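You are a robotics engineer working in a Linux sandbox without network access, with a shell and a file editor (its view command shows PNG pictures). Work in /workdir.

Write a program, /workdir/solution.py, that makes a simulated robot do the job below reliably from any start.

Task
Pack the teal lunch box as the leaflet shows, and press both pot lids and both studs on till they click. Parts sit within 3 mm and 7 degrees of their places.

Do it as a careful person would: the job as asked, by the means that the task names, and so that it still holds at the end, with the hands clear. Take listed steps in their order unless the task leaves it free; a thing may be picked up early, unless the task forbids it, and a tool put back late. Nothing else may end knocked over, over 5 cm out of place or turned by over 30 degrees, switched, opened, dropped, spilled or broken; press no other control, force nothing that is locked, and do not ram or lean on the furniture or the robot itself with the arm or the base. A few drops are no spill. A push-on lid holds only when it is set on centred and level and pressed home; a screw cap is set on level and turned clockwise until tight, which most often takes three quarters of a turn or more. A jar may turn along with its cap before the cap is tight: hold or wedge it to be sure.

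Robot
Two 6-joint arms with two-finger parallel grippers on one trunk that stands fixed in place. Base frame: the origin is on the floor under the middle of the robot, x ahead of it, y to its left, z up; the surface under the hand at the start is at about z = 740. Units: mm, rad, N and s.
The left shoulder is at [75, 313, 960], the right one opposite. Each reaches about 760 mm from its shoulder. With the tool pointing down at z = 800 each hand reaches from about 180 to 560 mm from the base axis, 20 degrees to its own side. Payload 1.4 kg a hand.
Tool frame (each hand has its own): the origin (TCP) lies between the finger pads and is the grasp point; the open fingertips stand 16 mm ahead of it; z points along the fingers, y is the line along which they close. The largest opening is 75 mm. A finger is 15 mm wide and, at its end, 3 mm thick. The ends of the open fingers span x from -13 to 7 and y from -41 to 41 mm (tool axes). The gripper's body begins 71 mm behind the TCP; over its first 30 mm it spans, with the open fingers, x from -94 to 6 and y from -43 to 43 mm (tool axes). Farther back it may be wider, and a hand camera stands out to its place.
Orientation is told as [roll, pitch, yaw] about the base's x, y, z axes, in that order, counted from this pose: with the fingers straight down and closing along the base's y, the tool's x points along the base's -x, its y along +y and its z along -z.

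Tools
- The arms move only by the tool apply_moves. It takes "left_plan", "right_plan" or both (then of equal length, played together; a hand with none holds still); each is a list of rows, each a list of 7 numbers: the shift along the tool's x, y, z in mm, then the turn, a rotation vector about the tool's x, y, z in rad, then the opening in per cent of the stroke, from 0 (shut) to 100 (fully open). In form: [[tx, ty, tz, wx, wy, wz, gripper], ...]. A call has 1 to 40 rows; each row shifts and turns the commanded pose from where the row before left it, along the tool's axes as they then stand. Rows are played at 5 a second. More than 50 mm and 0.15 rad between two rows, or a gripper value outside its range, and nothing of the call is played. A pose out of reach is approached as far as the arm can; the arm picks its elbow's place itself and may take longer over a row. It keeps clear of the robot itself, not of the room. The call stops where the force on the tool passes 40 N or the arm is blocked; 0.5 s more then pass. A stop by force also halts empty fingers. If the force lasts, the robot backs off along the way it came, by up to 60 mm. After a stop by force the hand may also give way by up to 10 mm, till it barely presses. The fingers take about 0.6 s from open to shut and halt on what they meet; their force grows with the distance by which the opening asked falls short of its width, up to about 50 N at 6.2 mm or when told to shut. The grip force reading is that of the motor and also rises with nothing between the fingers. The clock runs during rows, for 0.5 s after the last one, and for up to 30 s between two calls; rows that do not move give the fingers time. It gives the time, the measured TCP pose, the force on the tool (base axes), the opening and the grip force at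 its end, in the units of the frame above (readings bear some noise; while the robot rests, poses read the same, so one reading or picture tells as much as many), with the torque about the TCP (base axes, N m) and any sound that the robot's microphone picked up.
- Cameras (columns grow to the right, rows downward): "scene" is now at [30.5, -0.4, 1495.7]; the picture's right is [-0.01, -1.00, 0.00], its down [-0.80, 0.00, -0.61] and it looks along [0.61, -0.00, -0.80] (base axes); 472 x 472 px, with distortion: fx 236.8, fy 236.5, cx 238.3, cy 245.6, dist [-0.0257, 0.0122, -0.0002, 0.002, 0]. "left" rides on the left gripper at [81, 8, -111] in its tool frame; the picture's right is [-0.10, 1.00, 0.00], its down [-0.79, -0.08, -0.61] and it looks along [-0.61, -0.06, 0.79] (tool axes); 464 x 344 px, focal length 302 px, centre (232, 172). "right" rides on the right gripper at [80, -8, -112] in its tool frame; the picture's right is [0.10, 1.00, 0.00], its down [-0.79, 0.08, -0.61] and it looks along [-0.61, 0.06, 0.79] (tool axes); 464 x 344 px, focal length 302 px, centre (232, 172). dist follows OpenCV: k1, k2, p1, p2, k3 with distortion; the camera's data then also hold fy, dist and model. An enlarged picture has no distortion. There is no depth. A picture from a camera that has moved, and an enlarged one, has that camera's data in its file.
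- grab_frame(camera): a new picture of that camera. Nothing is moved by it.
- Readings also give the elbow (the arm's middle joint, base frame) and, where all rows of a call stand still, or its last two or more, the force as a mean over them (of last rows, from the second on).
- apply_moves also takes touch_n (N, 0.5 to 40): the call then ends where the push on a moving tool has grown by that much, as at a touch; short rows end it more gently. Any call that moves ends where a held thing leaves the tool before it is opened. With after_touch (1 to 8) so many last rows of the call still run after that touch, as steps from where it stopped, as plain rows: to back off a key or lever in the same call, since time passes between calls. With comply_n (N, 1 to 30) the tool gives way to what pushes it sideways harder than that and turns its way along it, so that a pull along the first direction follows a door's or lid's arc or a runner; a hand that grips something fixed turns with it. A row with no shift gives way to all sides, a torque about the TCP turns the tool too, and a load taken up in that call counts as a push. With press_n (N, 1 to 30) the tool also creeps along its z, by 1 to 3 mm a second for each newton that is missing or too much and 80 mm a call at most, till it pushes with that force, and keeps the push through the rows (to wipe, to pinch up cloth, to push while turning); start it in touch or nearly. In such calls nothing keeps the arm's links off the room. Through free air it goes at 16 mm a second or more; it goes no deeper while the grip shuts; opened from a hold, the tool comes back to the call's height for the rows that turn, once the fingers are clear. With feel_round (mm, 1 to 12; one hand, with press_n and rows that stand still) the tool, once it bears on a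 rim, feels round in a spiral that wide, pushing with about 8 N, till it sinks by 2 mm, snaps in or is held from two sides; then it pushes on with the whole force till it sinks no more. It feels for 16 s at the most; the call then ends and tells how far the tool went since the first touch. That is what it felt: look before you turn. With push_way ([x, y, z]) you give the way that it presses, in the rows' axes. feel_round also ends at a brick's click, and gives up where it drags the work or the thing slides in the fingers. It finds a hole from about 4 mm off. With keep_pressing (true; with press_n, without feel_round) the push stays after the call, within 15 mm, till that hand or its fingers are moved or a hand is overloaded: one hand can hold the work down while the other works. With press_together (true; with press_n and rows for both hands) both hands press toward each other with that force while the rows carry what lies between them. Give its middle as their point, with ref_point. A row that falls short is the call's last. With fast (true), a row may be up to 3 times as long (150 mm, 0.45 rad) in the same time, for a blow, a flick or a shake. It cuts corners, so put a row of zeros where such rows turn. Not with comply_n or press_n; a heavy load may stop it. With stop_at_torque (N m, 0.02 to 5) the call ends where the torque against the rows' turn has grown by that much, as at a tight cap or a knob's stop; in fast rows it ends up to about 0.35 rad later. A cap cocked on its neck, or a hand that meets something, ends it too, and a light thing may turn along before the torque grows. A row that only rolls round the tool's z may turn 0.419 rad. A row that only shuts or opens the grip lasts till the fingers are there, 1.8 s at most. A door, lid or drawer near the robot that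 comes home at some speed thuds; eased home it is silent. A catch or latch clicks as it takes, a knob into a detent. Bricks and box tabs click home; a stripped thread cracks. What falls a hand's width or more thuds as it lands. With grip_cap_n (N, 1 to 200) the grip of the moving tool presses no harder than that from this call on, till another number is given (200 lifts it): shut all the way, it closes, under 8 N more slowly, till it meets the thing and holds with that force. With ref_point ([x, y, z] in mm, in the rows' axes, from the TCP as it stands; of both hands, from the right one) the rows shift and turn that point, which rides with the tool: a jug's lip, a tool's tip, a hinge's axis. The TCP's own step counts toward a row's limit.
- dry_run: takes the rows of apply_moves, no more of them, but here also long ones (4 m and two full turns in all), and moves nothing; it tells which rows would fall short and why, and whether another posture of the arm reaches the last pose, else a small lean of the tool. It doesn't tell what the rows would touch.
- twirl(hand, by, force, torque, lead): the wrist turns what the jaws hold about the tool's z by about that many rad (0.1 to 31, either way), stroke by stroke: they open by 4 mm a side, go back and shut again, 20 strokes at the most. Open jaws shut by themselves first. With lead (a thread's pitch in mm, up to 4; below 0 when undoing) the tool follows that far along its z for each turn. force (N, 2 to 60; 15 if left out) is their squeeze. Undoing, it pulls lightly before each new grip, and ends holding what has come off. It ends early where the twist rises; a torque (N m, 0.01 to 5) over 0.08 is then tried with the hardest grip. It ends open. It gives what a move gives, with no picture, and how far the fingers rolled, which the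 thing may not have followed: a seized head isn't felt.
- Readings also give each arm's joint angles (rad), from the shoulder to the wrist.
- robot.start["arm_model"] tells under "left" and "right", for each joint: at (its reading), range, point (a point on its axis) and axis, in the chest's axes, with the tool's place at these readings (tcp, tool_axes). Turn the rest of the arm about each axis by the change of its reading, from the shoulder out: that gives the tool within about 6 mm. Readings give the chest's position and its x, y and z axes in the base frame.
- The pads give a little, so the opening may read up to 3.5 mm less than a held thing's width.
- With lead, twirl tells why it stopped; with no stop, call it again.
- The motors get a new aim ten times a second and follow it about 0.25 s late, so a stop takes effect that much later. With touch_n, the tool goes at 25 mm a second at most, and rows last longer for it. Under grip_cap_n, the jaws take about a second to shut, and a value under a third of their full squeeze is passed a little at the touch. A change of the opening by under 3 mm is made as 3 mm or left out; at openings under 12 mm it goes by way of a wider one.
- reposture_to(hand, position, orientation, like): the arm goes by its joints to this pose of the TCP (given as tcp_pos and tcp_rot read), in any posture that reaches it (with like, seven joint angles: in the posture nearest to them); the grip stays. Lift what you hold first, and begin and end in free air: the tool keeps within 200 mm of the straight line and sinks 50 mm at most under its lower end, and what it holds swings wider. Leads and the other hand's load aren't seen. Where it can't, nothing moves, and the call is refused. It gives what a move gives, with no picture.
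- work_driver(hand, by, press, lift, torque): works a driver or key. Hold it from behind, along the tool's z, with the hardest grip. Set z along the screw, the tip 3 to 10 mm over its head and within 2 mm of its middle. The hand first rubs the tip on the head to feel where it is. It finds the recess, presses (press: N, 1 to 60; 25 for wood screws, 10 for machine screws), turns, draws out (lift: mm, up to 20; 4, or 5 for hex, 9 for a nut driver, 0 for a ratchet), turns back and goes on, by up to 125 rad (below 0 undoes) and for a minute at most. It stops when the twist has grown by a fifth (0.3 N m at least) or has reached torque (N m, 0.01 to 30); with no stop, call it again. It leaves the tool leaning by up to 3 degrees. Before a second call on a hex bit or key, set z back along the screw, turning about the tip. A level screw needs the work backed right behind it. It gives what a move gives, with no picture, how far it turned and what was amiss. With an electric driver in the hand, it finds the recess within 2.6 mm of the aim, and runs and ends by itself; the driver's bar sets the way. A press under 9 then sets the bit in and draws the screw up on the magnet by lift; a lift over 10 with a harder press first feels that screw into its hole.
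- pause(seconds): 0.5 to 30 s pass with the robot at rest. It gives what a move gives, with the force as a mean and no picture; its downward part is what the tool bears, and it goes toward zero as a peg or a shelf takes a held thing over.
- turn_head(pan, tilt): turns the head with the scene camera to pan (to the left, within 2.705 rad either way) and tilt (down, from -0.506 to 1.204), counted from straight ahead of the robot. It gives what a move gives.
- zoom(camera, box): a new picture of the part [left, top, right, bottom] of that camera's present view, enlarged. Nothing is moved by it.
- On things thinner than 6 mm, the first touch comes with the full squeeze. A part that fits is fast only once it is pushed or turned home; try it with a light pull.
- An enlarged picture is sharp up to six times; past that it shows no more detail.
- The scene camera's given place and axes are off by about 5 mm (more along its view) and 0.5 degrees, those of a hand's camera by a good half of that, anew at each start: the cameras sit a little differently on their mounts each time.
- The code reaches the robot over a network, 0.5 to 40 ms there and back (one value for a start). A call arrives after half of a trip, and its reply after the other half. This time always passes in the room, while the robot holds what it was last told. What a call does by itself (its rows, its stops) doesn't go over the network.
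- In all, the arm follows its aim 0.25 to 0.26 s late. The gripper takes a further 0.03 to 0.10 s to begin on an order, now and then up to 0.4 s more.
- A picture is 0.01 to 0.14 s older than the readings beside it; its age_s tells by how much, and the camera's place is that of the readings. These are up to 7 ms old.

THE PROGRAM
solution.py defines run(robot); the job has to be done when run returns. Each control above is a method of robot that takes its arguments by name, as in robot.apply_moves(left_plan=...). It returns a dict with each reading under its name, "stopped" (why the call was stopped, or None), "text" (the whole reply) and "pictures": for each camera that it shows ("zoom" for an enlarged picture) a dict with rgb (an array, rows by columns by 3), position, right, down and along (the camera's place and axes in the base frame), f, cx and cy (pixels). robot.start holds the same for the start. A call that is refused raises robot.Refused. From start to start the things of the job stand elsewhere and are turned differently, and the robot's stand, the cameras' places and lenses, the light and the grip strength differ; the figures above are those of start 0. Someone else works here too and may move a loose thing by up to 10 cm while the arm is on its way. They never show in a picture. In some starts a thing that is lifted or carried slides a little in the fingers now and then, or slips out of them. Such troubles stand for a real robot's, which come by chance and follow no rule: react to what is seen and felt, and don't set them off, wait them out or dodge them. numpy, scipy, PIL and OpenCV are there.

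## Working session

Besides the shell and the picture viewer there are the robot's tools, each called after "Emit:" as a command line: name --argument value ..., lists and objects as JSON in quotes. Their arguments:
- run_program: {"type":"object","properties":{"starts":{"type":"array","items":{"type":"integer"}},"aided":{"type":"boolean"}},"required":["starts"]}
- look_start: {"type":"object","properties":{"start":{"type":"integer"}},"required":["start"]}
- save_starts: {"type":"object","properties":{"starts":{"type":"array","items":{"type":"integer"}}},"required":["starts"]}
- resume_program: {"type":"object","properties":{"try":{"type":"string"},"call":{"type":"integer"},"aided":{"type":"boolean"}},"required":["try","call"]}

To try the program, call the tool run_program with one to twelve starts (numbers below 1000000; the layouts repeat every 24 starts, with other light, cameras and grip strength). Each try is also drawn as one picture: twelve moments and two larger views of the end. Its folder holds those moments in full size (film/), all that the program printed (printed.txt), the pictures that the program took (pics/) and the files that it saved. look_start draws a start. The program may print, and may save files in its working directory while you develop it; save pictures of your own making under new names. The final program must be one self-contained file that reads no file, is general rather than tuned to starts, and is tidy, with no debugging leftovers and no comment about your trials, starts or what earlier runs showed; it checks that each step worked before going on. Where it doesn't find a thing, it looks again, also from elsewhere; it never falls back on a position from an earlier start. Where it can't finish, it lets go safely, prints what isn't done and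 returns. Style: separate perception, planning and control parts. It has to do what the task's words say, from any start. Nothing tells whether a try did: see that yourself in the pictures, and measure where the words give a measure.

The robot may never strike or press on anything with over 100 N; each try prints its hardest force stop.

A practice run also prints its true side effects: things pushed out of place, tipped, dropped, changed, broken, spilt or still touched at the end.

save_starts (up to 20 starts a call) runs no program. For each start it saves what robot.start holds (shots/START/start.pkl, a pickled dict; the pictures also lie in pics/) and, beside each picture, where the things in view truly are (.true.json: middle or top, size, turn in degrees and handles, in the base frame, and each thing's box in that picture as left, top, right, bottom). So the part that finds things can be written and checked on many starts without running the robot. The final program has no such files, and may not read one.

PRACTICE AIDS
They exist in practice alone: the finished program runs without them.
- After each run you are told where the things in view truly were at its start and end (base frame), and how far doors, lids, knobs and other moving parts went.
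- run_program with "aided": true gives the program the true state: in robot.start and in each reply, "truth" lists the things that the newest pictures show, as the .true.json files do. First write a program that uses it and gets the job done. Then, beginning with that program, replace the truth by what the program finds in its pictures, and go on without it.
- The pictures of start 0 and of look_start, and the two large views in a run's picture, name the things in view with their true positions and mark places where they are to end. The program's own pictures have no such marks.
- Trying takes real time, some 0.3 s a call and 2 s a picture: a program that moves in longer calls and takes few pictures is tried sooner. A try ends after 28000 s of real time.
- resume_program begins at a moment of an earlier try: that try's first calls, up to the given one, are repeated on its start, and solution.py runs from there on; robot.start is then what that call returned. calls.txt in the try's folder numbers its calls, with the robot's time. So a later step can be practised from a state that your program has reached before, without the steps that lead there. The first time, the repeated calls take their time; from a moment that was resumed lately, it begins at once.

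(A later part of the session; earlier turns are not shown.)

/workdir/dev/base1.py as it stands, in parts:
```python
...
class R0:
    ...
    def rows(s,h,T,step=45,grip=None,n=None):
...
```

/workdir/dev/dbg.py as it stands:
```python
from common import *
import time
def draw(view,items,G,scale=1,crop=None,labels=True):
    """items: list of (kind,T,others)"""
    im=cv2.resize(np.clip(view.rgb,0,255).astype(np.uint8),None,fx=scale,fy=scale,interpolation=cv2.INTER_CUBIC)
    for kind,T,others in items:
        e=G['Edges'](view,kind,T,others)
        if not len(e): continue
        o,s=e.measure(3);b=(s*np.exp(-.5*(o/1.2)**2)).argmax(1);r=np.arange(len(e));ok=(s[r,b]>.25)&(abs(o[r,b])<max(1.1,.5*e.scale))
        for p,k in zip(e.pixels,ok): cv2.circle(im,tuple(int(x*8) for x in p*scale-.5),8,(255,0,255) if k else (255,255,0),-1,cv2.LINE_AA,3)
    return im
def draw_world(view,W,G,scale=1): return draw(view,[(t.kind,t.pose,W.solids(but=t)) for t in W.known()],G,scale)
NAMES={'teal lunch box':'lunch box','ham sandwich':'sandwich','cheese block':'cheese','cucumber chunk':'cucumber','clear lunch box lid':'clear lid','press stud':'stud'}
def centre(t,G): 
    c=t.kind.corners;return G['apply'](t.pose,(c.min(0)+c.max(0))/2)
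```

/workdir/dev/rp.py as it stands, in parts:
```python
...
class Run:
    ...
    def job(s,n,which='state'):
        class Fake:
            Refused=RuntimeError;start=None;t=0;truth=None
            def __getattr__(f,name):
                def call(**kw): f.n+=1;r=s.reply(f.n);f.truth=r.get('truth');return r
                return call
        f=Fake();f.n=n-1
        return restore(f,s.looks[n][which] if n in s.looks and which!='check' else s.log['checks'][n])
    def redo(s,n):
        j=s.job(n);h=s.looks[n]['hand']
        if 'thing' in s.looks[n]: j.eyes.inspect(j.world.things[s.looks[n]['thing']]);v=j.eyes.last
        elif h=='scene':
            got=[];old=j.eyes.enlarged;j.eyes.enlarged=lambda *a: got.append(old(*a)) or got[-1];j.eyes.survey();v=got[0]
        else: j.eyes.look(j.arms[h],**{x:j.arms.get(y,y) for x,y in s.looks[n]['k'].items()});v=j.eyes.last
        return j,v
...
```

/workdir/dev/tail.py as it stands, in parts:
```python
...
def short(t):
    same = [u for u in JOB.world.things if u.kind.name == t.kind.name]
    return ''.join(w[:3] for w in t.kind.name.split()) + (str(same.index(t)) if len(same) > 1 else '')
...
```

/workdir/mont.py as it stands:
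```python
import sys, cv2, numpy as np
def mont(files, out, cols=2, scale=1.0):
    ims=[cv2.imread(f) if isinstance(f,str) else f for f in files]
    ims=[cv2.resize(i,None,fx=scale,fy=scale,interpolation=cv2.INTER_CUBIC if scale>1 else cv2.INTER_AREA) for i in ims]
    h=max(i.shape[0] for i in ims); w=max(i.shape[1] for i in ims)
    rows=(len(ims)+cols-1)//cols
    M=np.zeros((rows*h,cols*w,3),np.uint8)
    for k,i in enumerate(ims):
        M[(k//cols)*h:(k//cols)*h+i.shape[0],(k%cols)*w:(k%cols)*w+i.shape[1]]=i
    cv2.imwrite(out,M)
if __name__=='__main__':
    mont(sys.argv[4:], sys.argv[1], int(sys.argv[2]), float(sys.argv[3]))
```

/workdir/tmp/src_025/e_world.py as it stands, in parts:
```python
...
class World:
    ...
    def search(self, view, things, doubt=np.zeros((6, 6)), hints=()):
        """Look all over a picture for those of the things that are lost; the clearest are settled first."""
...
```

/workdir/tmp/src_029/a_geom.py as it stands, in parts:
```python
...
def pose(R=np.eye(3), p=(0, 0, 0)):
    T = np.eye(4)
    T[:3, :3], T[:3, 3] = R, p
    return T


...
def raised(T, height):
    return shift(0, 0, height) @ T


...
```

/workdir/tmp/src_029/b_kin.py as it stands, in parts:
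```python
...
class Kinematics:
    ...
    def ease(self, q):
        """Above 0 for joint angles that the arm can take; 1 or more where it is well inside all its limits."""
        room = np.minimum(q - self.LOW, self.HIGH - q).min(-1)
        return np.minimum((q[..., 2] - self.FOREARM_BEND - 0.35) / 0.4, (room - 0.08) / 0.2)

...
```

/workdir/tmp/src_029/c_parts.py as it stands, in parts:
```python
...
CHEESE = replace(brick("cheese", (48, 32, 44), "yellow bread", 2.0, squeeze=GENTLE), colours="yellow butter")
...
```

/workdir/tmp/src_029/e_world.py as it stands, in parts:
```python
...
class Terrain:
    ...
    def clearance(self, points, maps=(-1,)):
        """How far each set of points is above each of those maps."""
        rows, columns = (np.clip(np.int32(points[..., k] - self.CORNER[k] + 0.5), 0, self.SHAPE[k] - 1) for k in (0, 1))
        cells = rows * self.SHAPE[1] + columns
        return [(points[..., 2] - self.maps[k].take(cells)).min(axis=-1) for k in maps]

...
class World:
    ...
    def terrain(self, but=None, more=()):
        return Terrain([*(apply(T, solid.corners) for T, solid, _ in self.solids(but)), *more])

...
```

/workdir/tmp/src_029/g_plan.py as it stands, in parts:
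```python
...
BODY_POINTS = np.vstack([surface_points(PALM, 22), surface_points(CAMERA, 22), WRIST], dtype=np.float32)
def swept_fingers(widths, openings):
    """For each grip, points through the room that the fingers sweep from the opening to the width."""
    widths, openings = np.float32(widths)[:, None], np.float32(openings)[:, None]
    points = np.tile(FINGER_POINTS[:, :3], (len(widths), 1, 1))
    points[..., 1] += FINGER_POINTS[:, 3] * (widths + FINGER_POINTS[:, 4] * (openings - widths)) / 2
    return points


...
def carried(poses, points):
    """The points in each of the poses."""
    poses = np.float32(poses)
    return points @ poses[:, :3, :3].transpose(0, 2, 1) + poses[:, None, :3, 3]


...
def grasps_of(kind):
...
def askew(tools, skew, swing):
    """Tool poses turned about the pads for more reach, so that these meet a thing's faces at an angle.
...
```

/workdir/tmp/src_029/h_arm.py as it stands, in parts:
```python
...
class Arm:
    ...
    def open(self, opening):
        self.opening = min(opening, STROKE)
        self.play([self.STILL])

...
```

```bash
cd /workdir
dev/sum.sh 029_start16 029_start17 029_start19 | sed 's/{search[^}]*}//g; s/{SCOUT[^}]*}//g' | cut -c1-1900
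```

```text
#### 029_start16
  ## 0 divider @34: l w60 L5 ok(-0.9,-0.0,a1.7) ## 1 divider @60: l w60 L15  ## 1 divider @62: l w60 L20 ok(-0.8,0.0) ## 2 divider @88: l w60 L12 ok(-0.8,-0.0) ## 3 ice pack @114: l w15 L38 s4/0 ok(0.9,0.8) ## 4 sandwich @144: l w52 L0 ok(-1.2,-1.2) ## 5 sandwich @168: l w52 L40 s4/0 ok(-1.5,-0.3) ## 6 cheese @196: l w48 L8  ok(-0.9,-0.9) ## 7 cucumber @217: l w35 L45  ok(-1.0,-1.6) ## 8 flapjack @242: l w48 L7  ok(-1.2,-0.7) ## 9 red pot @262: l w52 L1 ok(0.3,-0.6) ## 10 yellow pot @287: l w52 L0 ok(-0.6,0.8) ## 11 red pot lid @311: l w58 L0 snapF12 ok(0.1,-0.2) ## 12 yellow pot lid @338: r w58 L42 snapF11 ok(-0.0,-0.4) ## review: | fla [-1.1 -0.7] | cuc [-1.  -1.6] | san0 [-1.2 -1.3] | san1 [-1.4 -0.2] | che [-0.9 -0.9] ## 13 clear lid @366: r w13 L45  ## 13 clear lid @368: l w13 L38 ok(-0.1,-0.1) ## 14 stud @395: l w20 L45  snapF20 ok(-0.0,0.2) ## 15 stud @424: r w20 L45  snapF18 ok(0.1,0.1) {time 583.4 cpu 92}
#### 029_start17
  ## 0 divider @34: l w60 L5 X X X X X X X insFAIL X X ok(-0.4,0.9) ## 1 divider @95: l w60 L29 ok(1.4,0.7) ## 2 divider @124: l w60 L20 ok(0.7,0.7) ## 3 ice pack @153: l w15 L16 s4/0 X X X X X X X insFAIL slid#201[-2.7,-0.4,0.1,0.0,-6.2,0.3] X X X X X X X insFAIL slid#233[-1.6,-0.3,0.4,0.4,-4.1,0.3] X  OFF(-2.5,1.7,z17.9,a12.7) ## 3 ice pack @247: l w15 L28 ok(0.6,-0.2) ## 4 sandwich @272: l w52 L15 slid#284[5.4,0.1,17.6,-0.7,0.2,-0.0] ok(-0.2,1.1) ## 5 sandwich @303: l w52 L24 ok(-0.7,0.1) ## 6 cheese @332: l w32 L15 VIA  ## 6 cheese @350: r w48 L8  ok(-0.7,0.3) ## 7 cucumber @376: l w35 L22 ok(-0.3,0.1) ## 8 flapjack @402: l w48 L30  OFF(-0.5,-2.3) ## 8 flapjack @432: r w48 L22 s-4/0  ok(1.0,-1.1) ## 9 red pot @465: r w52 L22 ok(1.1,0.7) ## 10 yellow pot @492: l w52 L37 ok(0.4,0.9) ## 11 red pot lid @519: r w58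 L0 snapF16 ok(-0.4,-0.1) ## 12 yellow pot lid @547: r w58 L0 snapF9 ok(-0.7,-0.5) ## review: | fla [ 1.1 -1.1] | cuc [-0.2  0.2] | san0 [-0.6  0.2] | san1 [-0.2  1.3] | che [-0.6  0.3] ## 13 clear lid @574: r w13 L15 ok(-0.2,-0.6) ## 14 stud @602: r w20 L30  snapF17 ok(-0.0,0.4) ## 15 stud @632: r w20 L37 VIA  {stopover [320.   0. 750.] HANDOVER w20 cost15.2} ## 15 stud @657: ## 15 stud @665: r w20 L0  snapF15 ok(0.5,0.3) {time 899.3 cpu 148}
#### 029_start19
  ## 0 divider @34: l w60 L5 ok(-0.3,-0.1) ## 1 divider @62: l w60 L20 ok(-0.6,0.0) ## 2 divider @88: l w60 L14 X X X X X X X insFAIL ok(-0.5,0.2) ## 3 ice pack @140: l w15 L22 ok(0.5,0.6) ## 4 sandwich @167: l w52 L7 ok(-0.9,-0.2) ## 5 sandwich @190: l w52 L11   OFF(-106.0,275.6,z-4.0,a2.6) ## 5 sandwich @215: {lost: ['lunbox', 'san0'] 24.3s}  {TROUBLE the lunch box is not found} {lost: ['lunbox', 'san0'] 25.2s} ## 5 sandwich @239: {lost: ['lunbox', 'san0'] 25.1s}  {TROUBLE the lunch box is not found} {lost: ['lunbox', 'san0'] 25.9s} ## 5 sandwich @262: {lost: ['lunbox', 'san0'] 24.1s}  {TROUBLE the lunch box is not found} {lost: ['lunbox', 'san0'] 23.0s} ## 5 sandwich @285: {lost: ['lunbox', 'san0'] 24.4s}  {TROUBLE the lunch box is not found} {lost: ['lunbox', 'san0'] 25.2s} ## 5 sandwich @306: {lost: ['lunbox', 'san0'] 25.5s}  {TROUBLE the lunch box is not found} {lost: ['lunbox', 'san0'] 19.6s} ## 5 sandwich @329: {lost: ['lunbox', 'san0'] 19.6s}  {TROUBLE the lunch box is not found} {lost: ['lunbox', 'yelpot'] 3.0s} {TROUBLE the lunch box is not found} {lost: ['lunbox', 'yelpot'] 3.0s} {TROUBLE the lunch box is not found} {GIVE UP sandwich} {TROUBLE the lunch box is not found} {lost: ['lunbox', 'yelpot'] 3.4s} {TROUBLE the lunch box is not found} {lost: ['lunbox', 'yelpot'] 3.0s} {TROUBLE the lunch box is not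 found} {lost: ['lunbox', 'yelpot'] 3.1s} {TROUBLE the lunch box is not found} {lost: ['lunbox', 'yelpot'] 3.2s} {TROUBLE the lunch box is not found} {lost: ['lunbox', 'yelpot'] 3.0s} {TROUBLE the lunch box is not found} {lost: ['lunbox', 'yelpot'] 3.4s} {TROUBLE the lunch box is not found} {lost: ['lunbox', 'yelpot'] 3.1s} {TROUBLE the lunch box is not found} {lost: ['lunbox', 'yelpot'] 3.1s} {TROUBLE the lunch box is not found} {GIVE UP cheese} {TROUBLE the lunch box is not found} {lost: ['lunbox', 'yelpot'] 3.1s} {TROUBLE the lunch box is not found} {lost
```

View /workdir/runs/029_start19/film.png

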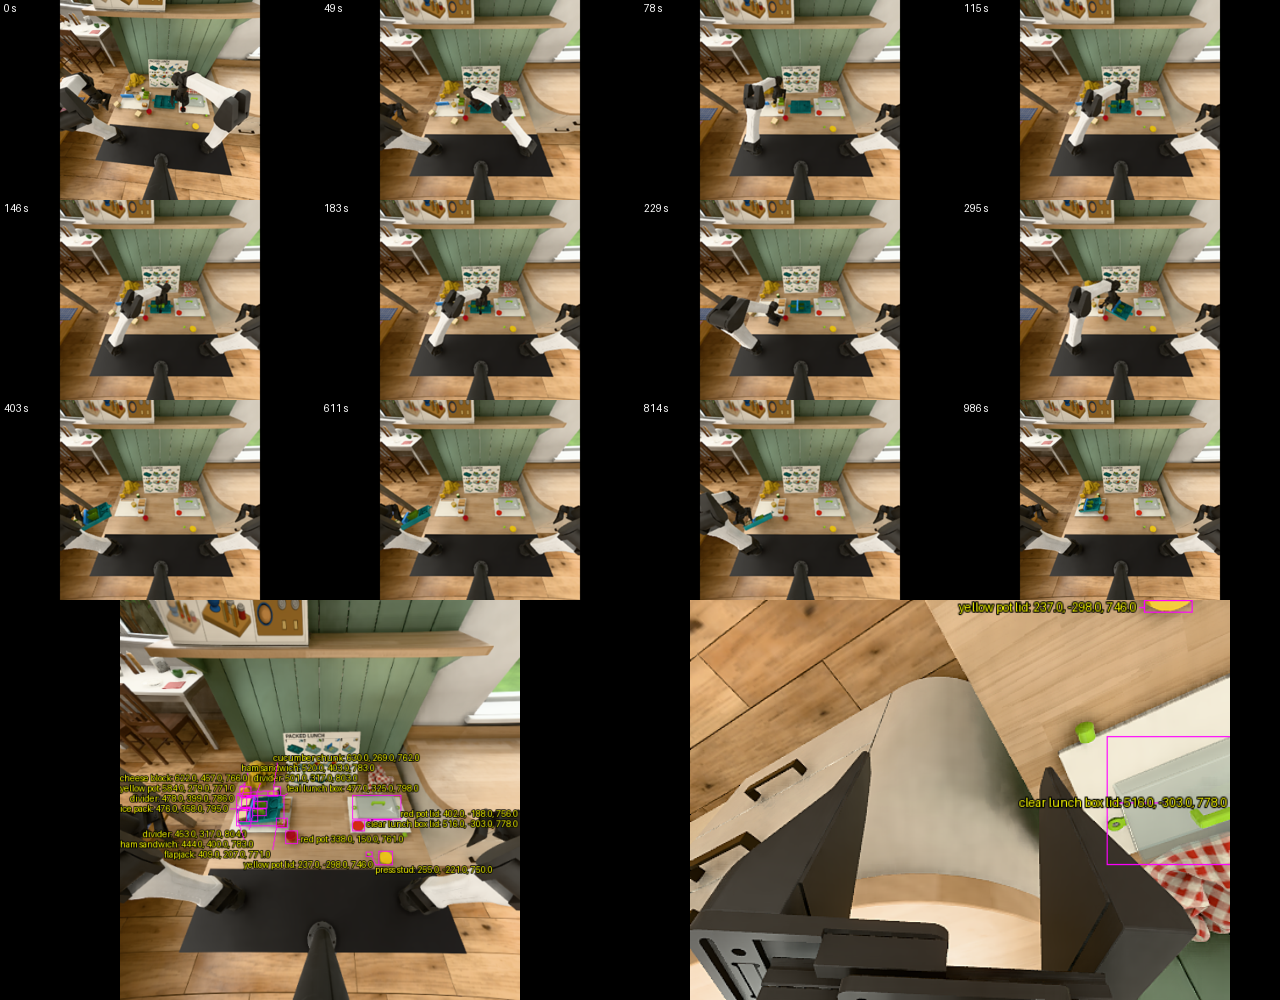

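```bash
cd /workdir; export OMP_NUM_THREADS=1; awk '/^== 5 sandwich @190/{p=1} /^== 5 sandwich @215/{p=0} p' runs/029_start19/trace.txt | cut -c1-250; cd dev; python3 - <<'E'
from rp import *
R=Run('029_start19')
for n in range(203,216):
    c=R.calls[n]
    print(n,c['call'],c.get('time'),c.get('left_tcp_pos'),c.get('left_tcp_rot'),'w',c.get('left_gripper_width'),'g',c.get('left_grasp_force'),'F',c.get('left_ft_force'),c.get('left_ft_torque'),[ (len(v),round(v[-1][6]*.75,1)) for k,v in c['kw'].items() if k.endswith('plan')])
E
```

```text
== 5 sandwich @190 t=245.9
  take san0 left at [389. 500. 770.] w52 lean11 skew0/0 cost1.7 
  look#192 l cam0.3/0.2 san0:71 fooboa:92
   #197 255.9s {'grip_cap_n': 3.5} w 47.6 g 2.0 F [1.4, 1.2, 0.3]  
  look#201 l held[True 74 [-0.  -0.1 -1.5  0.6 -0.8  0. ]] cam0.1/0.1 fooboa:91
  look#203 l held[True 83 [ 0.1 -0.  -0.2  0.2 -0.3  0.1]] cam1.4/0.3 lunbox:82 fooboa:60d3 fla:66 lidboa:47n12
  look#207 l held[True 81 [ 0.  -0.  -0.1  0.1 -0.   0. ]] cam0.4/0.2 lunbox:79 fooboa:63d2 fla:69
   place
  look#209 l cam0.2/0.1 lunbox:66 fooboa:56
   -> True lag [ 0.  -0.   0.8]
  inspect#213 cam0.1/0.0 lunbox:0n605 lidboa:93 fooboa:87d5 redpot:80 san0:0n172 redpotlid:84
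   search [('san0', None)]
  look#215 l cam0.6/0.2 lunbox:2n217 fooboa:70 fla:60
   search [('san0', array([714., 185., 763.]))]
  sits False [-106.   275.6   -4.    -0.     0.     2.6]
203 grab_frame None None None w None g None F None None []
204 apply_moves 262.8 [436.0, 78.5, 840.5] [-0.049, 0.016, 0.003] w 44.4 g 3.8 F [-5.7, 2.6, -0.5] [-0.04, -0.05, -0.02] [(1, 0.0)]
205 apply_moves 263.5 [438.8, 77.3, 840.0] [-0.052, 0.011, 0.004] w 44.4 g 3.6 F [-4.6, 2.5, -1.5] [-0.04, -0.01, -0.01] [(1, 0.0)]
206 apply_moves 264.5 [439.0, 77.2, 818.3] [-0.047, 0.019, 0.007] w 44.4 g 3.8 F [0.4, 0.2, 1.2] [0.0, 0.02, -0.06] [(2, 0.0)]
207 grab_frame None None None w None g None F None None []
208 apply_moves 266.4 [439.6, 77.9, 782.5] [-0.045, 0.021, 0.009] w 44.4 g 4.0 F [1.3, -1.3, 1.1] [-0.05, 0.05, -0.02] [(5, 0.0)]
209 grab_frame None None None w None g None F None None []
210 apply_moves 267.6 [440.0, 77.4, 782.0] [-0.052, 0.018, 0.014] w 53.1 g 0.0 F [4.1, -2.9, 1.0] [0.16, -0.03, -0.04] [(1, 56.0)]
211 apply_moves 268.8 [438.3, 80.0, 825.3] [-0.033, 0.021, 0.014] w 53.1 g 0.0 F [-0.1, 0.7, -6.2] [0.13, 0.13, -0.03] [(3, 56.0)]
212 apply_moves 272.7 [190.6, 526.6, 1021.4] [-0.017, -0.042, 0.639] w 53.4 g 0.0 F [2.5, 2.8, -1.9] [0.11, 0.23, 0.02] [(17, 75.0)]
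213 zoom None None None w None g None F None None []
214 apply_moves 294.7 [401.3, 92.9, 876.8] [-0.042, -0.035, -0.504] w 53.6 g 0.1 F [-4.2, 2.5, -5.1] [0.2, 0.01, -0.06] [(16, 75.0)]
215 grab_frame None None None w None g None F None None []
```

```bash
cd /workdir/dev; export OMP_NUM_THREADS=1; grep -n "== 3 ice\|== 6 che" ../runs/029_start18/trace.txt | head -3; python3 - <<'E'
from rp import *
R=Run('029_start18')
n=[k for k,l in R.looks.items() if l['hand']=='scene' and 'thing' not in l][1]
j,v=R.redo(n)
im=draw_world(v,j.world,globals())
cv2.imwrite('/workdir/tmp/a.png',im[:,:,::-1]);print(n,im.shape)
for t in j.world.things: print(short(t),None if t.pose is None else (t.pose[:3,3].round(),t.pose[:3,0].round(2),t.pose[:3,2].round(2)))
# opening statistics
import collections
D=collections.defaultdict(list)
for run in sorted(glob.glob('/workdir/runs/02[3-9]_*')):
    if not os.path.exists(run+'/log.pkl') or '026' in run: continue
    C=pickle.load(open(run+'/log.pkl','rb'))['calls'];last={}
    for c in C:
        if c['call']!='apply_moves': continue
        h='left' if 'left_plan' in c['kw'] else 'right';rows=c['kw'][h+'_plan'];o=rows[-1][6]*.75
        if last.get(h)==0 and o>0 and len(rows)==1: D[round(o)].append(round(c[h+'_gripper_width']-o,1))
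        last[h]=o
for k in sorted(D): print(k,len(D[k]),sorted(D[k])[:8],max(D[k]))
E
```

```text
47:== 3 ice pack @126 t=175.4
51:== 3 ice pack @136 t=177.9
55:== 3 ice pack @146 t=181.0
27 (587, 1669, 3)
lunbox (array([493.,   9., 740.]), array([ 0.1, -1. ,  0. ]), array([-0.,  0.,  1.]))
fooboa (array([559., 332., 740.]), array([-0.1, -1. , -0. ]), array([-0., -0.,  1.]))
lidboa (array([ 532., -307.,  740.]), array([ 0.,  1., -0.]), array([0., 0., 1.]))
clelid (array([ 568., -307.,  800.]), array([0., 1., 0.]), array([-0., -0.,  1.]))
icepac (array([707., 407., 753.]), array([0.1, 1. , 0. ]), array([ 1. , -0.1,  0.1]))
div0 (array([634., 212., 775.]), array([-0.1, -1. , -0. ]), array([ 0., -0.,  1.]))
div1 (array([599., 215., 775.]), array([-0.1, -1. , -0. ]), array([-0., -0.,  1.]))
div2 (array([564., 218., 775.]), array([-0.1, -1. , -0. ]), array([ 0., -0.,  1.]))
redpot (array([362., 406., 761.]), array([ 1., -0., -0.]), array([0., 0., 1.]))
yelpot (array([566., 296., 771.]), array([1. , 0.1, 0. ]), array([-0., -0.,  1.]))
redpotlid (array([ 454., -191.,  756.]), array([ 1., -0., -0.]), array([ 0., -0.,  1.]))
yelpotlid (array([ 313., -208.,  746.]), array([ 1., -0.,  0.]), array([-0.,  0.,  1.]))
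fla (array([476., 217., 771.]), array([0.1, 1. , 0. ]), array([-0., -0.,  1.]))
cuc (array([562., 369., 772.]), array([1. , 0.1, 0. ]), array([-0., -0.,  1.]))
san0 (array([406., 226., 771.]), array([0.8, 0.5, 0.2]), array([-0.2, -0.1,  1. ]))
san1 (array([485., 442., 773.]), array([-0.1,  1. , -0. ]), array([-0.,  0.,  1.]))
che (array([711.,  47., 762.]), array([1. , 0.1, 0. ]), array([-0., -0.,  1.]))
stu0 (array([ 473., -485.,  750.]), array([ 1. , -0.1,  0. ]), array([-0., -0.,  1.]))
stu1 (array([ 371., -380.,  750.]), array([1., 0., 0.]), array([-0., -0.,  1.]))
12 3 [0.0, 0.0, 0.0] 0.0
19 7 [0.0, 0.1, 0.2, 0.3, 0.3, 0.4, 0.4] 0.4
24 22 [-0.5, -0.4, -0.4, -0.4, -0.4, -0.4, -0.4, -0.3] 0.5
25 10 [-0.6, -0.4, -0.4, -0.4, -0.4, -0.4, -0.4, -0.3] 0.6
28 1 [0.5] 0.5
31 1 [-0.1] -0.1
33 1 [0.1] 0.1
35 4 [0.3, 0.3, 0.3, 0.4] 0.4
37 13 [-0.1, 0.1, 0.1, 0.2, 0.2, 0.2, 0.3, 0.3] 0.4
38 1 [0.3] 0.3
39 4 [-0.5, -0.3, 0.3, 0.3] 0.3
40 1 [0.5] 0.5
42 19 [-0.6, -0.6, -0.6, -0.5, -0.5, -0.4, -0.2, -0.2] 0.5
43 3 [-0.5, 0.2, 0.5] 0.5
46 11 [-0.6, -0.5, -0.4, -0.3, -0.1, 0.3, 0.3, 0.4] 0.6
48 1 [-0.1] -0.1
49 4 [0.1, 0.3, 0.3, 0.3] 0.3
50 1 [-0.4] -0.4
52 38 [-2.4, -1.2, -0.7, -0.6, -0.6, -0.5, -0.5, -0.5] 0.4
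53 1 [0.2] 0.2
54 4 [-0.4, -0.4, -0.2, 0.0] 0.0
56 67 [-2.9, -1.7, -1.0, -0.9, -0.7, -0.4, -0.4, -0.3] 0.5
57 1 [-0.4] -0.4
58 2 [-0.4, -0.2] -0.2
60 1 [0.5] 0.5
61 2 [-0.2, -0.1] -0.1
62 35 [-0.4, -0.4, -0.4, -0.3, -0.3, -0.3, -0.2, -0.2] 0.2
63 2 [-0.2, 0.1] 0.1
66 5 [-0.5, -0.3, -0.2, 0.0, 0.0] 0.0
68 3 [-0.4, -0.3, -0.1] -0.1
69 4 [-0.1, 0.5, 0.6, 0.8] 0.8
70 10 [-0.5, -0.4, -0.4, -0.4, -0.4, -0.2, 0.0, 0.2] 0.6
71 4 [-0.5, -0.4, -0.4, -0.1] -0.1
72 7 [-0.4, -0.4, -0.4, -0.4, -0.2, 0.1, 0.4] 0.4
74 18 [-0.4, -0.4, -0.4, -0.3, -0.3, -0.2, -0.1, 0.0] 0.5
75 50 [-0.5, -0.5, -0.5, -0.5, -0.5, -0.5, -0.5, -0.5] 0.1
```

View /workdir/tmp/a.png

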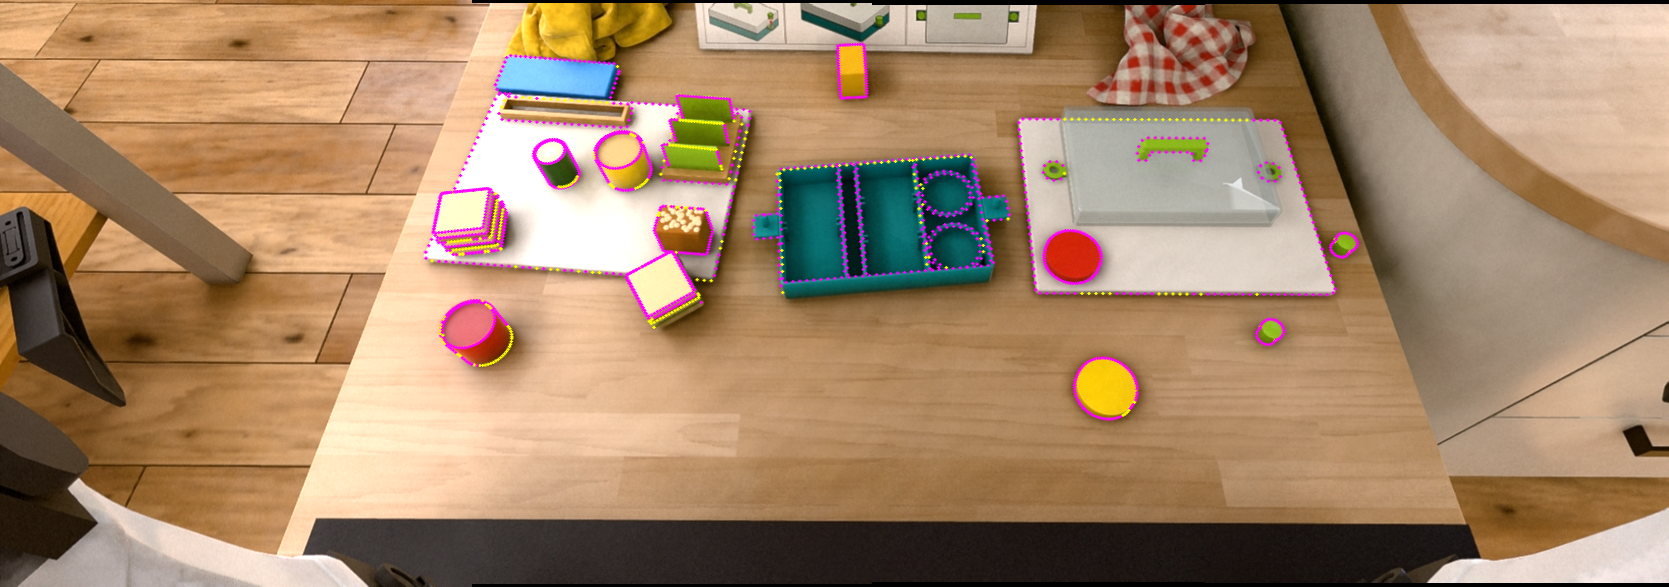

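```bash
cd /workdir; cat src/b_kin.py; grep -n "^def \|^class " src/a_geom.py | cut -c1-120 | tr '\n' ';'
```

```text
# ----------------------------------------------------------------------------------------------
# Arm kinematics
# ----------------------------------------------------------------------------------------------

HANDS = ("left", "right")
HOME = np.array([0.0, 0.45, 1.6, 0.8, 0.0, 0.0])  # a posture well inside all limits


class Kinematics:
    """Closed-form kinematics of one arm. Joints: azimuth, shoulder, elbow, wrist pitch, wrist swing, roll."""

    SHOULDER_OFFSET, UPPER_ARM, WRIST = 20.0, 264.0, 74.0
    FOREARM, FOREARM_BEND = np.hypot(245.0, 60.0), np.arctan2(60.0, 245.0)
    TOOL = np.array([44.0, 0.0, 166.3])  # the TCP, seen from where the last two axes cross
    MASSES = np.array([1.3, 1.0, 0.45, 0.4, 0.6])  # kg, from the upper arm to the gripper
    LOW = np.array([-2.58, -1.53, 0.04, -1.53, -1.53, -2.059])
    HIGH = np.array([2.58, 2.05, 3.05, 1.53, 1.53, 2.059])

    def __init__(self, hand):
        self.base = np.array([60.0, 300.0 if hand == "left" else -300.0, 960.0])

    def chain(self, q):
        """Tool pose, and a point on and the direction of each joint's axis."""
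        R = turn(EZ * q[0])
        shoulder = self.base + R[:, 0] * self.SHOULDER_OFFSET
        elbow = shoulder + R @ turn(EY * q[1])[:, 2] * self.UPPER_ARM
        wrist = elbow + R @ turn(EY * (q[1] + q[2] - self.FOREARM_BEND))[:, 2] * self.FOREARM
        link = R @ turn(EY * (q[1] + q[2] + q[3]))
        cross = wrist + link[:, 2] * self.WRIST
        tool = link @ turn(EX * q[4]) @ turn(EZ * q[5])
        points = np.array([self.base, shoulder, elbow, wrist, cross, cross])
        axes = np.array([EZ, R[:, 1], R[:, 1], R[:, 1], link[:, 0], tool[:, 2]])
        return pose(tool, cross + tool @ self.TOOL), points, axes

    def joints(self, T):
        """Joint angles for tool poses (..., 4, 4); the arm is nearly straight where they are too far."""
        R = T[..., :3, :3]
        cross = T[..., :3, 3] - R @ self.TOOL - self.base
        azimuth = np.arctan2(cross[..., 1], cross[..., 0])
        out = np.stack([np.cos(azimuth), np.sin(azimuth), 0 * azimuth], -1)
        side = np.stack([-np.sin(azimuth), np.cos(azimuth), 0 * azimuth], -1)
        x, y, z = R[..., 0], R[..., 1], R[..., 2]
        pitch = np.arctan2((z * out).sum(-1), z[..., 2]) % (2 * np.pi)
        swing = -np.arcsin(np.clip((z * side).sum(-1), -1, 1))
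        roll = np.arctan2((x * side).sum(-1), (y * side).sum(-1))
        r = (cross * out).sum(-1) - self.SHOULDER_OFFSET - self.WRIST * np.sin(pitch)
        h = cross[..., 2] - self.WRIST * np.cos(pitch)
        span = np.hypot(r, h)
        a, b = self.UPPER_ARM, self.FOREARM
        bend = np.arccos(np.clip((span ** 2 - a * a - b * b) / (2 * a * b), -1, 0.985))
        shoulder = np.arctan2(r, h) - np.arctan2(b * np.sin(bend), a + b * np.cos(bend))
        elbow = bend + self.FOREARM_BEND
        return np.stack([azimuth, shoulder, elbow, pitch - shoulder - elbow, swing, roll], -1)

    def ease(self, q):
        """Above 0 for joint angles that the arm can take; 1 or more where it is well inside all its limits."""
        room = np.minimum(q - self.LOW, self.HIGH - q).min(-1)
        return np.minimum((q[..., 2] - self.FOREARM_BEND - 0.35) / 0.4, (room - 0.08) / 0.2)

    def torques(self, q):
        """What the arm's weight puts on each joint (N m)."""
        T, points, axes = self.chain(q)
        middles = np.array([*(points[1:4] + points[2:5]) / 2, points[4] + 10 * T[:3, 2], apply(T, (-40, 0, -95))])
        moments = np.cross(middles - points[:, None], -9.81e-3 * self.MASSES[:, None] * EZ)
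        return np.sum(np.sum(moments * axes[:, None], axis=2) * np.triu(np.ones((6, 5)), -1), axis=1)
9:def unit(v):;13:def turn(vector):;17:def turn_vector(R):;21:def turn_onto(a, b):;27:def pose(R=np.eye(3), p=(0, 0, 0)):;33:def shift(x, y, z):;37:def spin(axis, degrees):;41:def inverse(T):;45:def apply(T, points):;49:def nudged(T, step):;54:def difference(T, origin):;59:def raised(T, height):;63:def gap(A, B):;69:def between(A, B, share):;73:def heading(T):;77:def ring(radius, z, count=48, centre=(0, 0)):;82:def rectangle(xs, ys, z, corner=0.0):;92:def layers(zs, edge):;98:def block(xs, ys, zs, edge=0.0, corner=0.0):;104:def cylinder(radius, zs, edge=0.0, centre=(0, 0), count=48):;108:def both(size):;112:class Solid:;137:def surface_points(corners, spacing):;
```

```bash
cd /workdir/dev; export OMP_NUM_THREADS=1; grep -n "== 6 che" ../runs/029_start18/trace.txt | head -1; cat > t4.py <<'E'
from rp import *
R=Run('029_start18')
txt=open(R.dir+'/trace.txt').read()
n=int(re.search(r'== 6 cheese @(\d+)',txt)[1])
j=R.job(n,'check');W=j.world;P=j.planner
t=[t for t in W.things if t.kind is CHEESE][0]
print(t.pose.round(2))
m=j.arms['left'].mount;print('state',m.state.round(3)*100)
g=grasps_of(t.kind);ter=P.terrain(but=t)
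for swing in (0,-10,10,-20,20,-28,28,34,-34):
  for skew in (0,8,-8,16,-16):
    tools=askew(((t.pose@t.kind.symmetries)[:,None]@g.poses).reshape(-1,4,4),skew,swing)
    lean=np.degrees(np.arccos(-tools[:,2,2].clip(-1,1)));w=np.tile(g.widths,len(t.kind.symmetries))
    e=m.ease(tools);e2=m.ease(raised(tools,70))+.4
    ok=(e>0)&(lean<80)
    if ok.any():
        sp=8+.4*(abs(skew)+abs(swing))
        f=ter.clearance(carried(tools[ok],swept_fingers(w[ok],np.minimum(w[ok]+sp,75))),(0,))[0];b=ter.clearance(carried(tools[ok],BODY_POINTS))[0]
        k=np.argsort(-np.minimum(b,30)-10*np.minimum(e[ok],.3))[:3]
        print(swing,skew,ok.sum(),[(int(lean[ok][i]),int(w[ok][i]),round(e[ok][i],2),round(e2[ok][i],2),round(float(f[i])),round(float(b[i]))) for i in k])
E
python3 t4.py
```

```text
111:== 6 cheese @265 t=266.4
[[  1.   -0.1  -0.  710. ]
 [  0.1   1.    0.   46.5]
 [  0.   -0.    1.  762.3]
 [  0.    0.    0.    1. ]]
state [  -0.7   -0.5   -0.9   -3.5   -2.3    2.     0.     0.1    0.3    0.     3.1    0.  -276.7 -365.   518.8   -0.2   -0.    -0.1   72.6  -49.1    7.3    0.     0.2   -0.4]
0 0 68 [(52, 32, np.float64(0.08), np.float64(0.31), 14, -36), (52, 32, np.float64(0.08), np.float64(0.31), 14, -36), (60, 32, np.float64(0.29), np.float64(0.6), 31, -40)]
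0 8 80 [(52, 32, np.float64(0.45), np.float64(0.69), 24, -26), (52, 32, np.float64(0.45), np.float64(0.69), 24, -26), (52, 32, np.float64(0.28), np.float64(0.49), 24, -26)]
0 -8 52 [(60, 32, np.float64(0.08), np.float64(0.38), 25, -40), (60, 32, np.float64(0.08), np.float64(0.38), 25, -40), (67, 32, np.float64(0.33), np.float64(0.78), 31, -45)]
0 16 324 [(74, 44, np.float64(0.47), np.float64(0.87), -13, -23), (74, 44, np.float64(0.47), np.float64(0.87), -13, -23), (74, 44, np.float64(0.46), np.float64(0.86), -13, -23)]
0 -16 246 [(74, 44, np.float64(0.31), np.float64(1.17), -13, -28), (74, 44, np.float64(0.31), np.float64(1.17), -13, -28), (74, 44, np.float64(0.61), np.float64(1.41), -13, -28)]
-10 0 80 [(52, 32, np.float64(0.34), np.float64(0.55), 26, -24), (52, 32, np.float64(0.34), np.float64(0.55), 26, -24), (52, 32, np.float64(0.15), np.float64(0.32), 26, -24)]
-10 8 88 [(52, 32, np.float64(0.09), np.float64(0.22), 29, -20), (52, 32, np.float64(0.09), np.float64(0.22), 29, -20), (52, 32, np.float64(0.43), np.float64(0.67), 24, -26)]
-10 -8 68 [(60, 32, np.float64(0.29), np.float64(0.61), 29, -39), (60, 32, np.float64(0.29), np.float64(0.61), 29, -39), (52, 32, np.float64(0.02), np.float64(0.25), 12, -38)]
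-10 16 334 [(54, 32, np.float64(0.21), np.float64(0.41), 26, -20), (54, 32, np.float64(0.21), np.float64(0.41), 26, -20), (74, 44, np.float64(0.3), np.float64(0.7), -15, -23)]
-10 -16 300 [(74, 44, np.float64(0.42), np.float64(1.26), -15, -28), (74, 44, np.float64(0.42), np.float64(1.26), -15, -28), (74, 44, np.float64(0.43), np.float64(1.27), -15, -28)]
10 0 52 [(60, 32, np.float64(0.09), np.float64(0.38), 26, -37), (60, 32, np.float64(0.09), np.float64(0.38), 26, -37), (67, 32, np.float64(0.28), np.float64(0.72), 32, -44)]
10 8 74 [(52, 32, np.float64(0.07), np.float64(0.2), 24, -16), (52, 32, np.float64(0.07), np.float64(0.2), 24, -16), (52, 32, np.float64(0.07), np.float64(0.25), 19, -21)]
10 -8 14 [(75, 32, np.float64(0.35), np.float64(0.95), 26, -69), (75, 32, np.float64(0.35), np.float64(0.95), 26, -69), (75, 32, np.float64(0.18), np.float64(0.8), 26, -69)]
10 16 328 [(74, 44, np.float64(0.6), np.float64(1.0), -15, -23), (74, 44, np.float64(0.6), np.float64(1.0), -15, -23), (74, 44, np.float64(0.07), np.float64(0.47), -15, -23)]
10 -16 280 [(74, 44, np.float64(0.77), np.float64(1.55), -15, -28), (74, 44, np.float64(0.77), np.float64(1.55), -15, -28), (74, 44, np.float64(0.52), np.float64(1.34), -15, -28)]
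-20 0 80 [(52, 32, np.float64(0.36), np.float64(0.57), 26, -24), (52, 32, np.float64(0.36), np.float64(0.57), 26, -24), (52, 32, np.float64(0.52), np.float64(0.76), 26, -24)]
-20 8 88 [(52, 32, np.float64(0.02), np.float64(0.12), 28, -17), (52, 32, np.float64(0.02), np.float64(0.12), 28, -17), (52, 32, np.float64(0.39), np.float64(0.62), 23, -24)]
-20 -8 80 [(52, 32, np.float64(0.33), np.float64(0.55), 24, -25), (52, 32, np.float64(0.33), np.float64(0.55), 24, -25), (52, 32, np.float64(0.14), np.float64(0.32), 24, -25)]
-20 16 330 [(74, 44, np.float64(0.6), np.float64(1.01), -17, -23), (74, 44, np.float64(0.6), np.float64(1.01), -17, -23), (54, 32, np.float64(0.26), np.float64(0.49), 21, -23)]
-20 -16 304 [(74, 44, np.float64(0.77), np.float64(1.55), -17, -28), (74, 44, np.float64(0.77), np.float64(1.55), -17, -28), (74, 44, np.float64(0.52), np.float64(1.33), -17, -28)]
20 0 10 [(75, 32, np.float64(0.22), np.float64(0.83), 27, -68), (75, 32, np.float64(0.22), np.float64(0.83), 27, -68), (75, 32, np.float64(0.04), np.float64(0.67), 27, -68)]
20 8 52 [(60, 32, np.float64(0.17), np.float64(0.48), 24, -40), (60, 32, np.float64(0.17), np.float64(0.48), 24, -40), (67, 32, np.float64(0.26), np.float64(0.7), 30, -45)]
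20 -8 44 [(67, 48, np.float64(0.17), np.float64(0.61), 30, -34), (67, 48, np.float64(0.17), np.float64(0.61), 30, -34), (67, 48, np.float64(0.16), np.float64(0.63), 25, -39)]
20 16 330 [(54, 32, np.float64(0.34), np.float64(0.57), 21, -21), (54, 32, np.float64(0.34), np.float64(0.57), 21, -21), (54, 32, np.float64(0.16), np.float64(0.35), 21, -21)]
20 -16 314 [(61, 48, np.float64(0.42), np.float64(0.76), 26, -16), (61, 48, np.float64(0.42), np.float64(0.76), 26, -16), (61, 48, np.float64(0.41), np.float64(0.78), 21, -21)]
-28 0 80 [(52, 32, np.float64(0.37), np.float64(0.59), 26, -24), (52, 32, np.float64(0.37), np.float64(0.59), 26, -24), (52, 32, np.float64(0.53), np.float64(0.77), 26, -24)]
-28 8 80 [(52, 32, np.float64(0.39), np.float64(0.62), 23, -22), (52, 32, np.float64(0.39), np.float64(0.62), 23, -22), (52, 32, np.float64(0.2), np.float64(0.39), 23, -22)]
-28 -8 80 [(52, 32, np.float64(0.36), np.float64(0.59), 23, -26), (52, 32, np.float64(0.36), np.float64(0.59), 23, -26), (52, 32, np.float64(0.52), np.float64(0.77), 23, -26)]
-28 16 322 [(61, 32, np.float64(0.42), np.float64(0.77), 27, 5), (61, 32, np.float64(0.42), np.float64(0.77), 27, 5), (61, 32, np.float64(0.41), np.float64(0.78), 22, 0)]
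-28 -16 316 [(74, 44, np.float64(0.74), np.float64(1.52), -19, -28), (74, 44, np.float64(0.74), np.float64(1.52), -19, -28), (74, 44, np.float64(0.74), np.float64(1.53), -19, -28)]
28 0 28 [(67, 48, np.float64(0.04), np.float64(0.51), 27, -38), (67, 48, np.float64(0.04), np.float64(0.51), 27, -38), (67, 48, np.float64(0.02), np.float64(0.52), 22, -43)]
28 8 16 [(75, 32, np.float64(0.32), np.float64(0.91), 26, -69), (75, 32, np.float64(0.32), np.float64(0.91), 26, -69), (75, 32, np.float64(0.15), np.float64(0.77), 26, -70)]
28 -8 66 [(60, 48, np.float64(0.18), np.float64(0.48), 29, -12), (60, 48, np.float64(0.18), np.float64(0.48), 29, -12), (60, 48, np.float64(0.19), np.float64(0.52), 24, -17)]
28 16 306 [(74, 44, np.float64(0.74), np.float64(1.18), -19, -23), (74, 44, np.float64(0.74), np.float64(1.18), -19, -23), (74, 44, np.float64(0.79), np.float64(1.19), -19, -23)]
28 -16 322 [(54, 48, np.float64(0.09), np.float64(0.24), 24, 10), (54, 48, np.float64(0.09), np.float64(0.24), 24, 10), (54, 48, np.float64(0.1), np.float64(0.31), 19, 5)]
34 0 44 [(67, 48, np.float64(0.49), np.float64(0.94), 32, -33), (67, 48, np.float64(0.49), np.float64(0.94), 32, -33), (67, 48, np.float64(0.48), np.float64(0.94), 27, -38)]
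34 8 22 [(75, 48, np.float64(0.21), np.float64(0.81), 31, -53), (75, 48, np.float64(0.21), np.float64(0.81), 31, -53), (75, 48, np.float64(0.24), np.float64(0.86), 26, -58)]
34 -8 66 [(60, 48, np.float64(0.5), np.float64(0.83), 29, -11), (60, 48, np.float64(0.5), np.float64(0.83), 29, -11), (60, 48, np.float64(0.49), np.float64(0.85), 24, -16)]
34 16 290 [(74, 44, np.float64(0.66), np.float64(1.09), -20, -23), (74, 44, np.float64(0.66), np.float64(1.09), -20, -23), (74, 44, np.float64(0.7), np.float64(1.1), -20, -23)]
34 -16 316 [(54, 48, np.float64(0.24), np.float64(0.45), 24, 21), (54, 48, np.float64(0.24), np.float64(0.45), 24, 21), (54, 48, np.float64(0.24), np.float64(0.48), 19, 16)]
-34 0 80 [(52, 32, np.float64(0.47), np.float64(0.7), 26, -24), (52, 32, np.float64(0.47), np.float64(0.7), 26, -24), (52, 32, np.float64(0.29), np.float64(0.49), 26, -24)]
-34 8 74 [(60, 32, np.float64(0.52), np.float64(0.86), 29, 9), (60, 32, np.float64(0.52), np.float64(0.86), 29, 9), (60, 32, np.float64(0.51), np.float64(0.87), 24, 4)]
-34 -8 88 [(52, 32, np.float64(0.08), np.float64(0.21), 28, -21), (52, 32, np.float64(0.08), np.float64(0.21), 28, -21), (52, 32, np.float64(0.43), np.float64(0.66), 23, -26)]
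-34 16 310 [(61, 32, np.float64(0.4), np.float64(0.76), 22, -20), (61, 32, np.float64(0.4), np.float64(0.76), 22, -20), (61, 32, np.float64(0.57), np.float64(0.93), 22, -20)]
-34 -16 330 [(54, 32, np.float64(0.06), np.float64(0.22), 26, -25), (54, 32, np.float64(0.06), np.float64(0.22), 26, -25), (74, 44, np.float64(0.34), np.float64(1.19), -20, -28)]
```

Emit:
save_starts --starts '[18,20,21,22,23]'

```text
shots/18: start.pkl, pics/000_scene.true.json, pics/000_right.true.json, pics/000_left.true.json
shots/20: start.pkl, pics/000_scene.true.json, pics/000_right.true.json, pics/000_left.true.json
shots/21: start.pkl, pics/000_scene.true.json, pics/000_right.true.json, pics/000_left.true.json
shots/22: start.pkl, pics/000_scene.true.json, pics/000_right.true.json, pics/000_left.true.json
shots/23: start.pkl, pics/000_scene.true.json, pics/000_right.true.json, pics/000_left.true.json
```

```bash
cd /workdir; python3 - <<'E'
import json
for s in (18,20,21,22,23):
    d=json.load(open(f'shots/{s}/pics/000_scene.true.json'))
    d=d if isinstance(d,list) else d.get('things',d)
    if s==18: print([u for u in d if u['name']=='ice pack'])
    print(s,'; '.join(f"{u['name'][-9:]} {[round(x) for x in u['centre']]} y{u.get('turn',u.get('yaw',0)):.0f}"+(f" t{u['tilt']}" if u['tilt'] else '') for u in d if 'divider' not in u['name'] or u['tilt']))
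E
python3 mont.py tmp/a.png 3 1 shots/18/pics/000_scene.png shots/20/pics/000_scene.png shots/21/pics/000_scene.png shots/22/pics/000_scene.png shots/23/pics/000_scene.png
```

```text
[{'name': 'ice pack', 'centre': [702.0, 410.0, 750.0], 'size': [138.0, 15.0, 50.0], 'yaw': 84.0, 'tilt': 84, 'foot_top_z': [740.0, 759.0], 'box': [134, 216, 167, 228]}]
18 lunch box [490, 12, 765] y-84; ice pack [702, 410, 750] y84 t84; divider [560, 220, 775] y-94 t3; divider [595, 218, 775] y-94 t3; divider [630, 215, 775] y-94 t3;  sandwich [480, 443, 773] y98;  sandwich [403, 228, 769] y121 t10; ese block [705, 50, 762] y-176; flapjack [472, 219, 771] y-94; ber chunk [557, 371, 772] y-133; red pot [359, 409, 761] y-61; ellow pot [562, 298, 771] y-94; h box lid [566, -303, 778] y-90; d pot lid [452, -188, 756] y-90; w pot lid [311, -206, 746] y-172; ress stud [370, -378, 750] y-101
20 lunch box [515, 62, 765] y-90; ice pack [693, 426, 747] y-76 t90; divider [561, 265, 775] y-87 t3; divider [596, 267, 775] y-87 t3; divider [631, 269, 775] y-87 t3;  sandwich [394, 300, 768] y-110 t12;  sandwich [290, 134, 763] y141; ese block [323, 517, 762] y166; flapjack [474, 252, 771] y-87; ber chunk [305, 311, 762] y19; red pot [476, 513, 771] y83; ellow pot [552, 343, 771] y-87; h box lid [566, -253, 778] y-90; d pot lid [452, -138, 756] y-90; w pot lid [298, -281, 746] y-82; ress stud [376, -65, 750] y171
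21 lunch box [510, 12, 765] y-91; ice pack [644, 468, 775] y-47; divider [546, 215, 775] y-90 t3; divider [581, 215, 775] y-90 t3; divider [616, 215, 775] y-90 t3;  sandwich [273, 210, 763] y-3;  sandwich [360, 153, 763] y114; ese block [292, 309, 762] y110; flapjack [458, 207, 771] y-90; ber chunk [684, 280, 757] y95 t90; red pot [402, 447, 768] y103 t19; ellow pot [542, 293, 771] y-90; h box lid [567, -305, 778] y-90; d pot lid [452, -190, 756] y-90; w pot lid [429, -331, 756] y-81; ress stud [483, -477, 750] y4 t86
22 lunch box [520, 109, 765] y-89; ice pack [304, 520, 765] y75; divider [546, 315, 775] y-90 t3; divider [581, 315, 775] y-90 t3; divider [616, 315, 775] y-90 t3;  sandwich [465, 595, 771] y-27 t14;  sandwich [301, 140, 763] y-112; ese block [458, 381, 772] y-90; flapjack [458, 307, 771] y-90; ber chunk [285, 232, 762] y-41; red pot [542, 475, 771] y-90; ellow pot [542, 393, 771] y-90; h box lid [566, -203, 778] y-90; d pot lid [452, -88, 756] y-90; w pot lid [440, -330, 756] y-109; ress stud [462, -227, 760] y-177
23 lunch box [515, 18, 765] y-89; ice pack [552, 405, 775] y-113; divider [546, 215, 775] y-90 t3; divider [581, 215, 775] y-90 t3; divider [616, 215, 775] y-90 t3;  sandwich [270, 158, 763] y59;  sandwich [384, 361, 768] y126 t9; ese block [682, 257, 762] y-79; flapjack [458, 207, 771] y-90; ber chunk [347, 479, 762] y-30; red pot [376, 175, 761] y-105; ellow pot [542, 293, 771] y-90; h box lid [566, -303, 778] y-90; d pot lid [452, -188, 756] y-90; w pot lid [332, -152, 746] y159; ress stud [286, -460, 750] y167
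```

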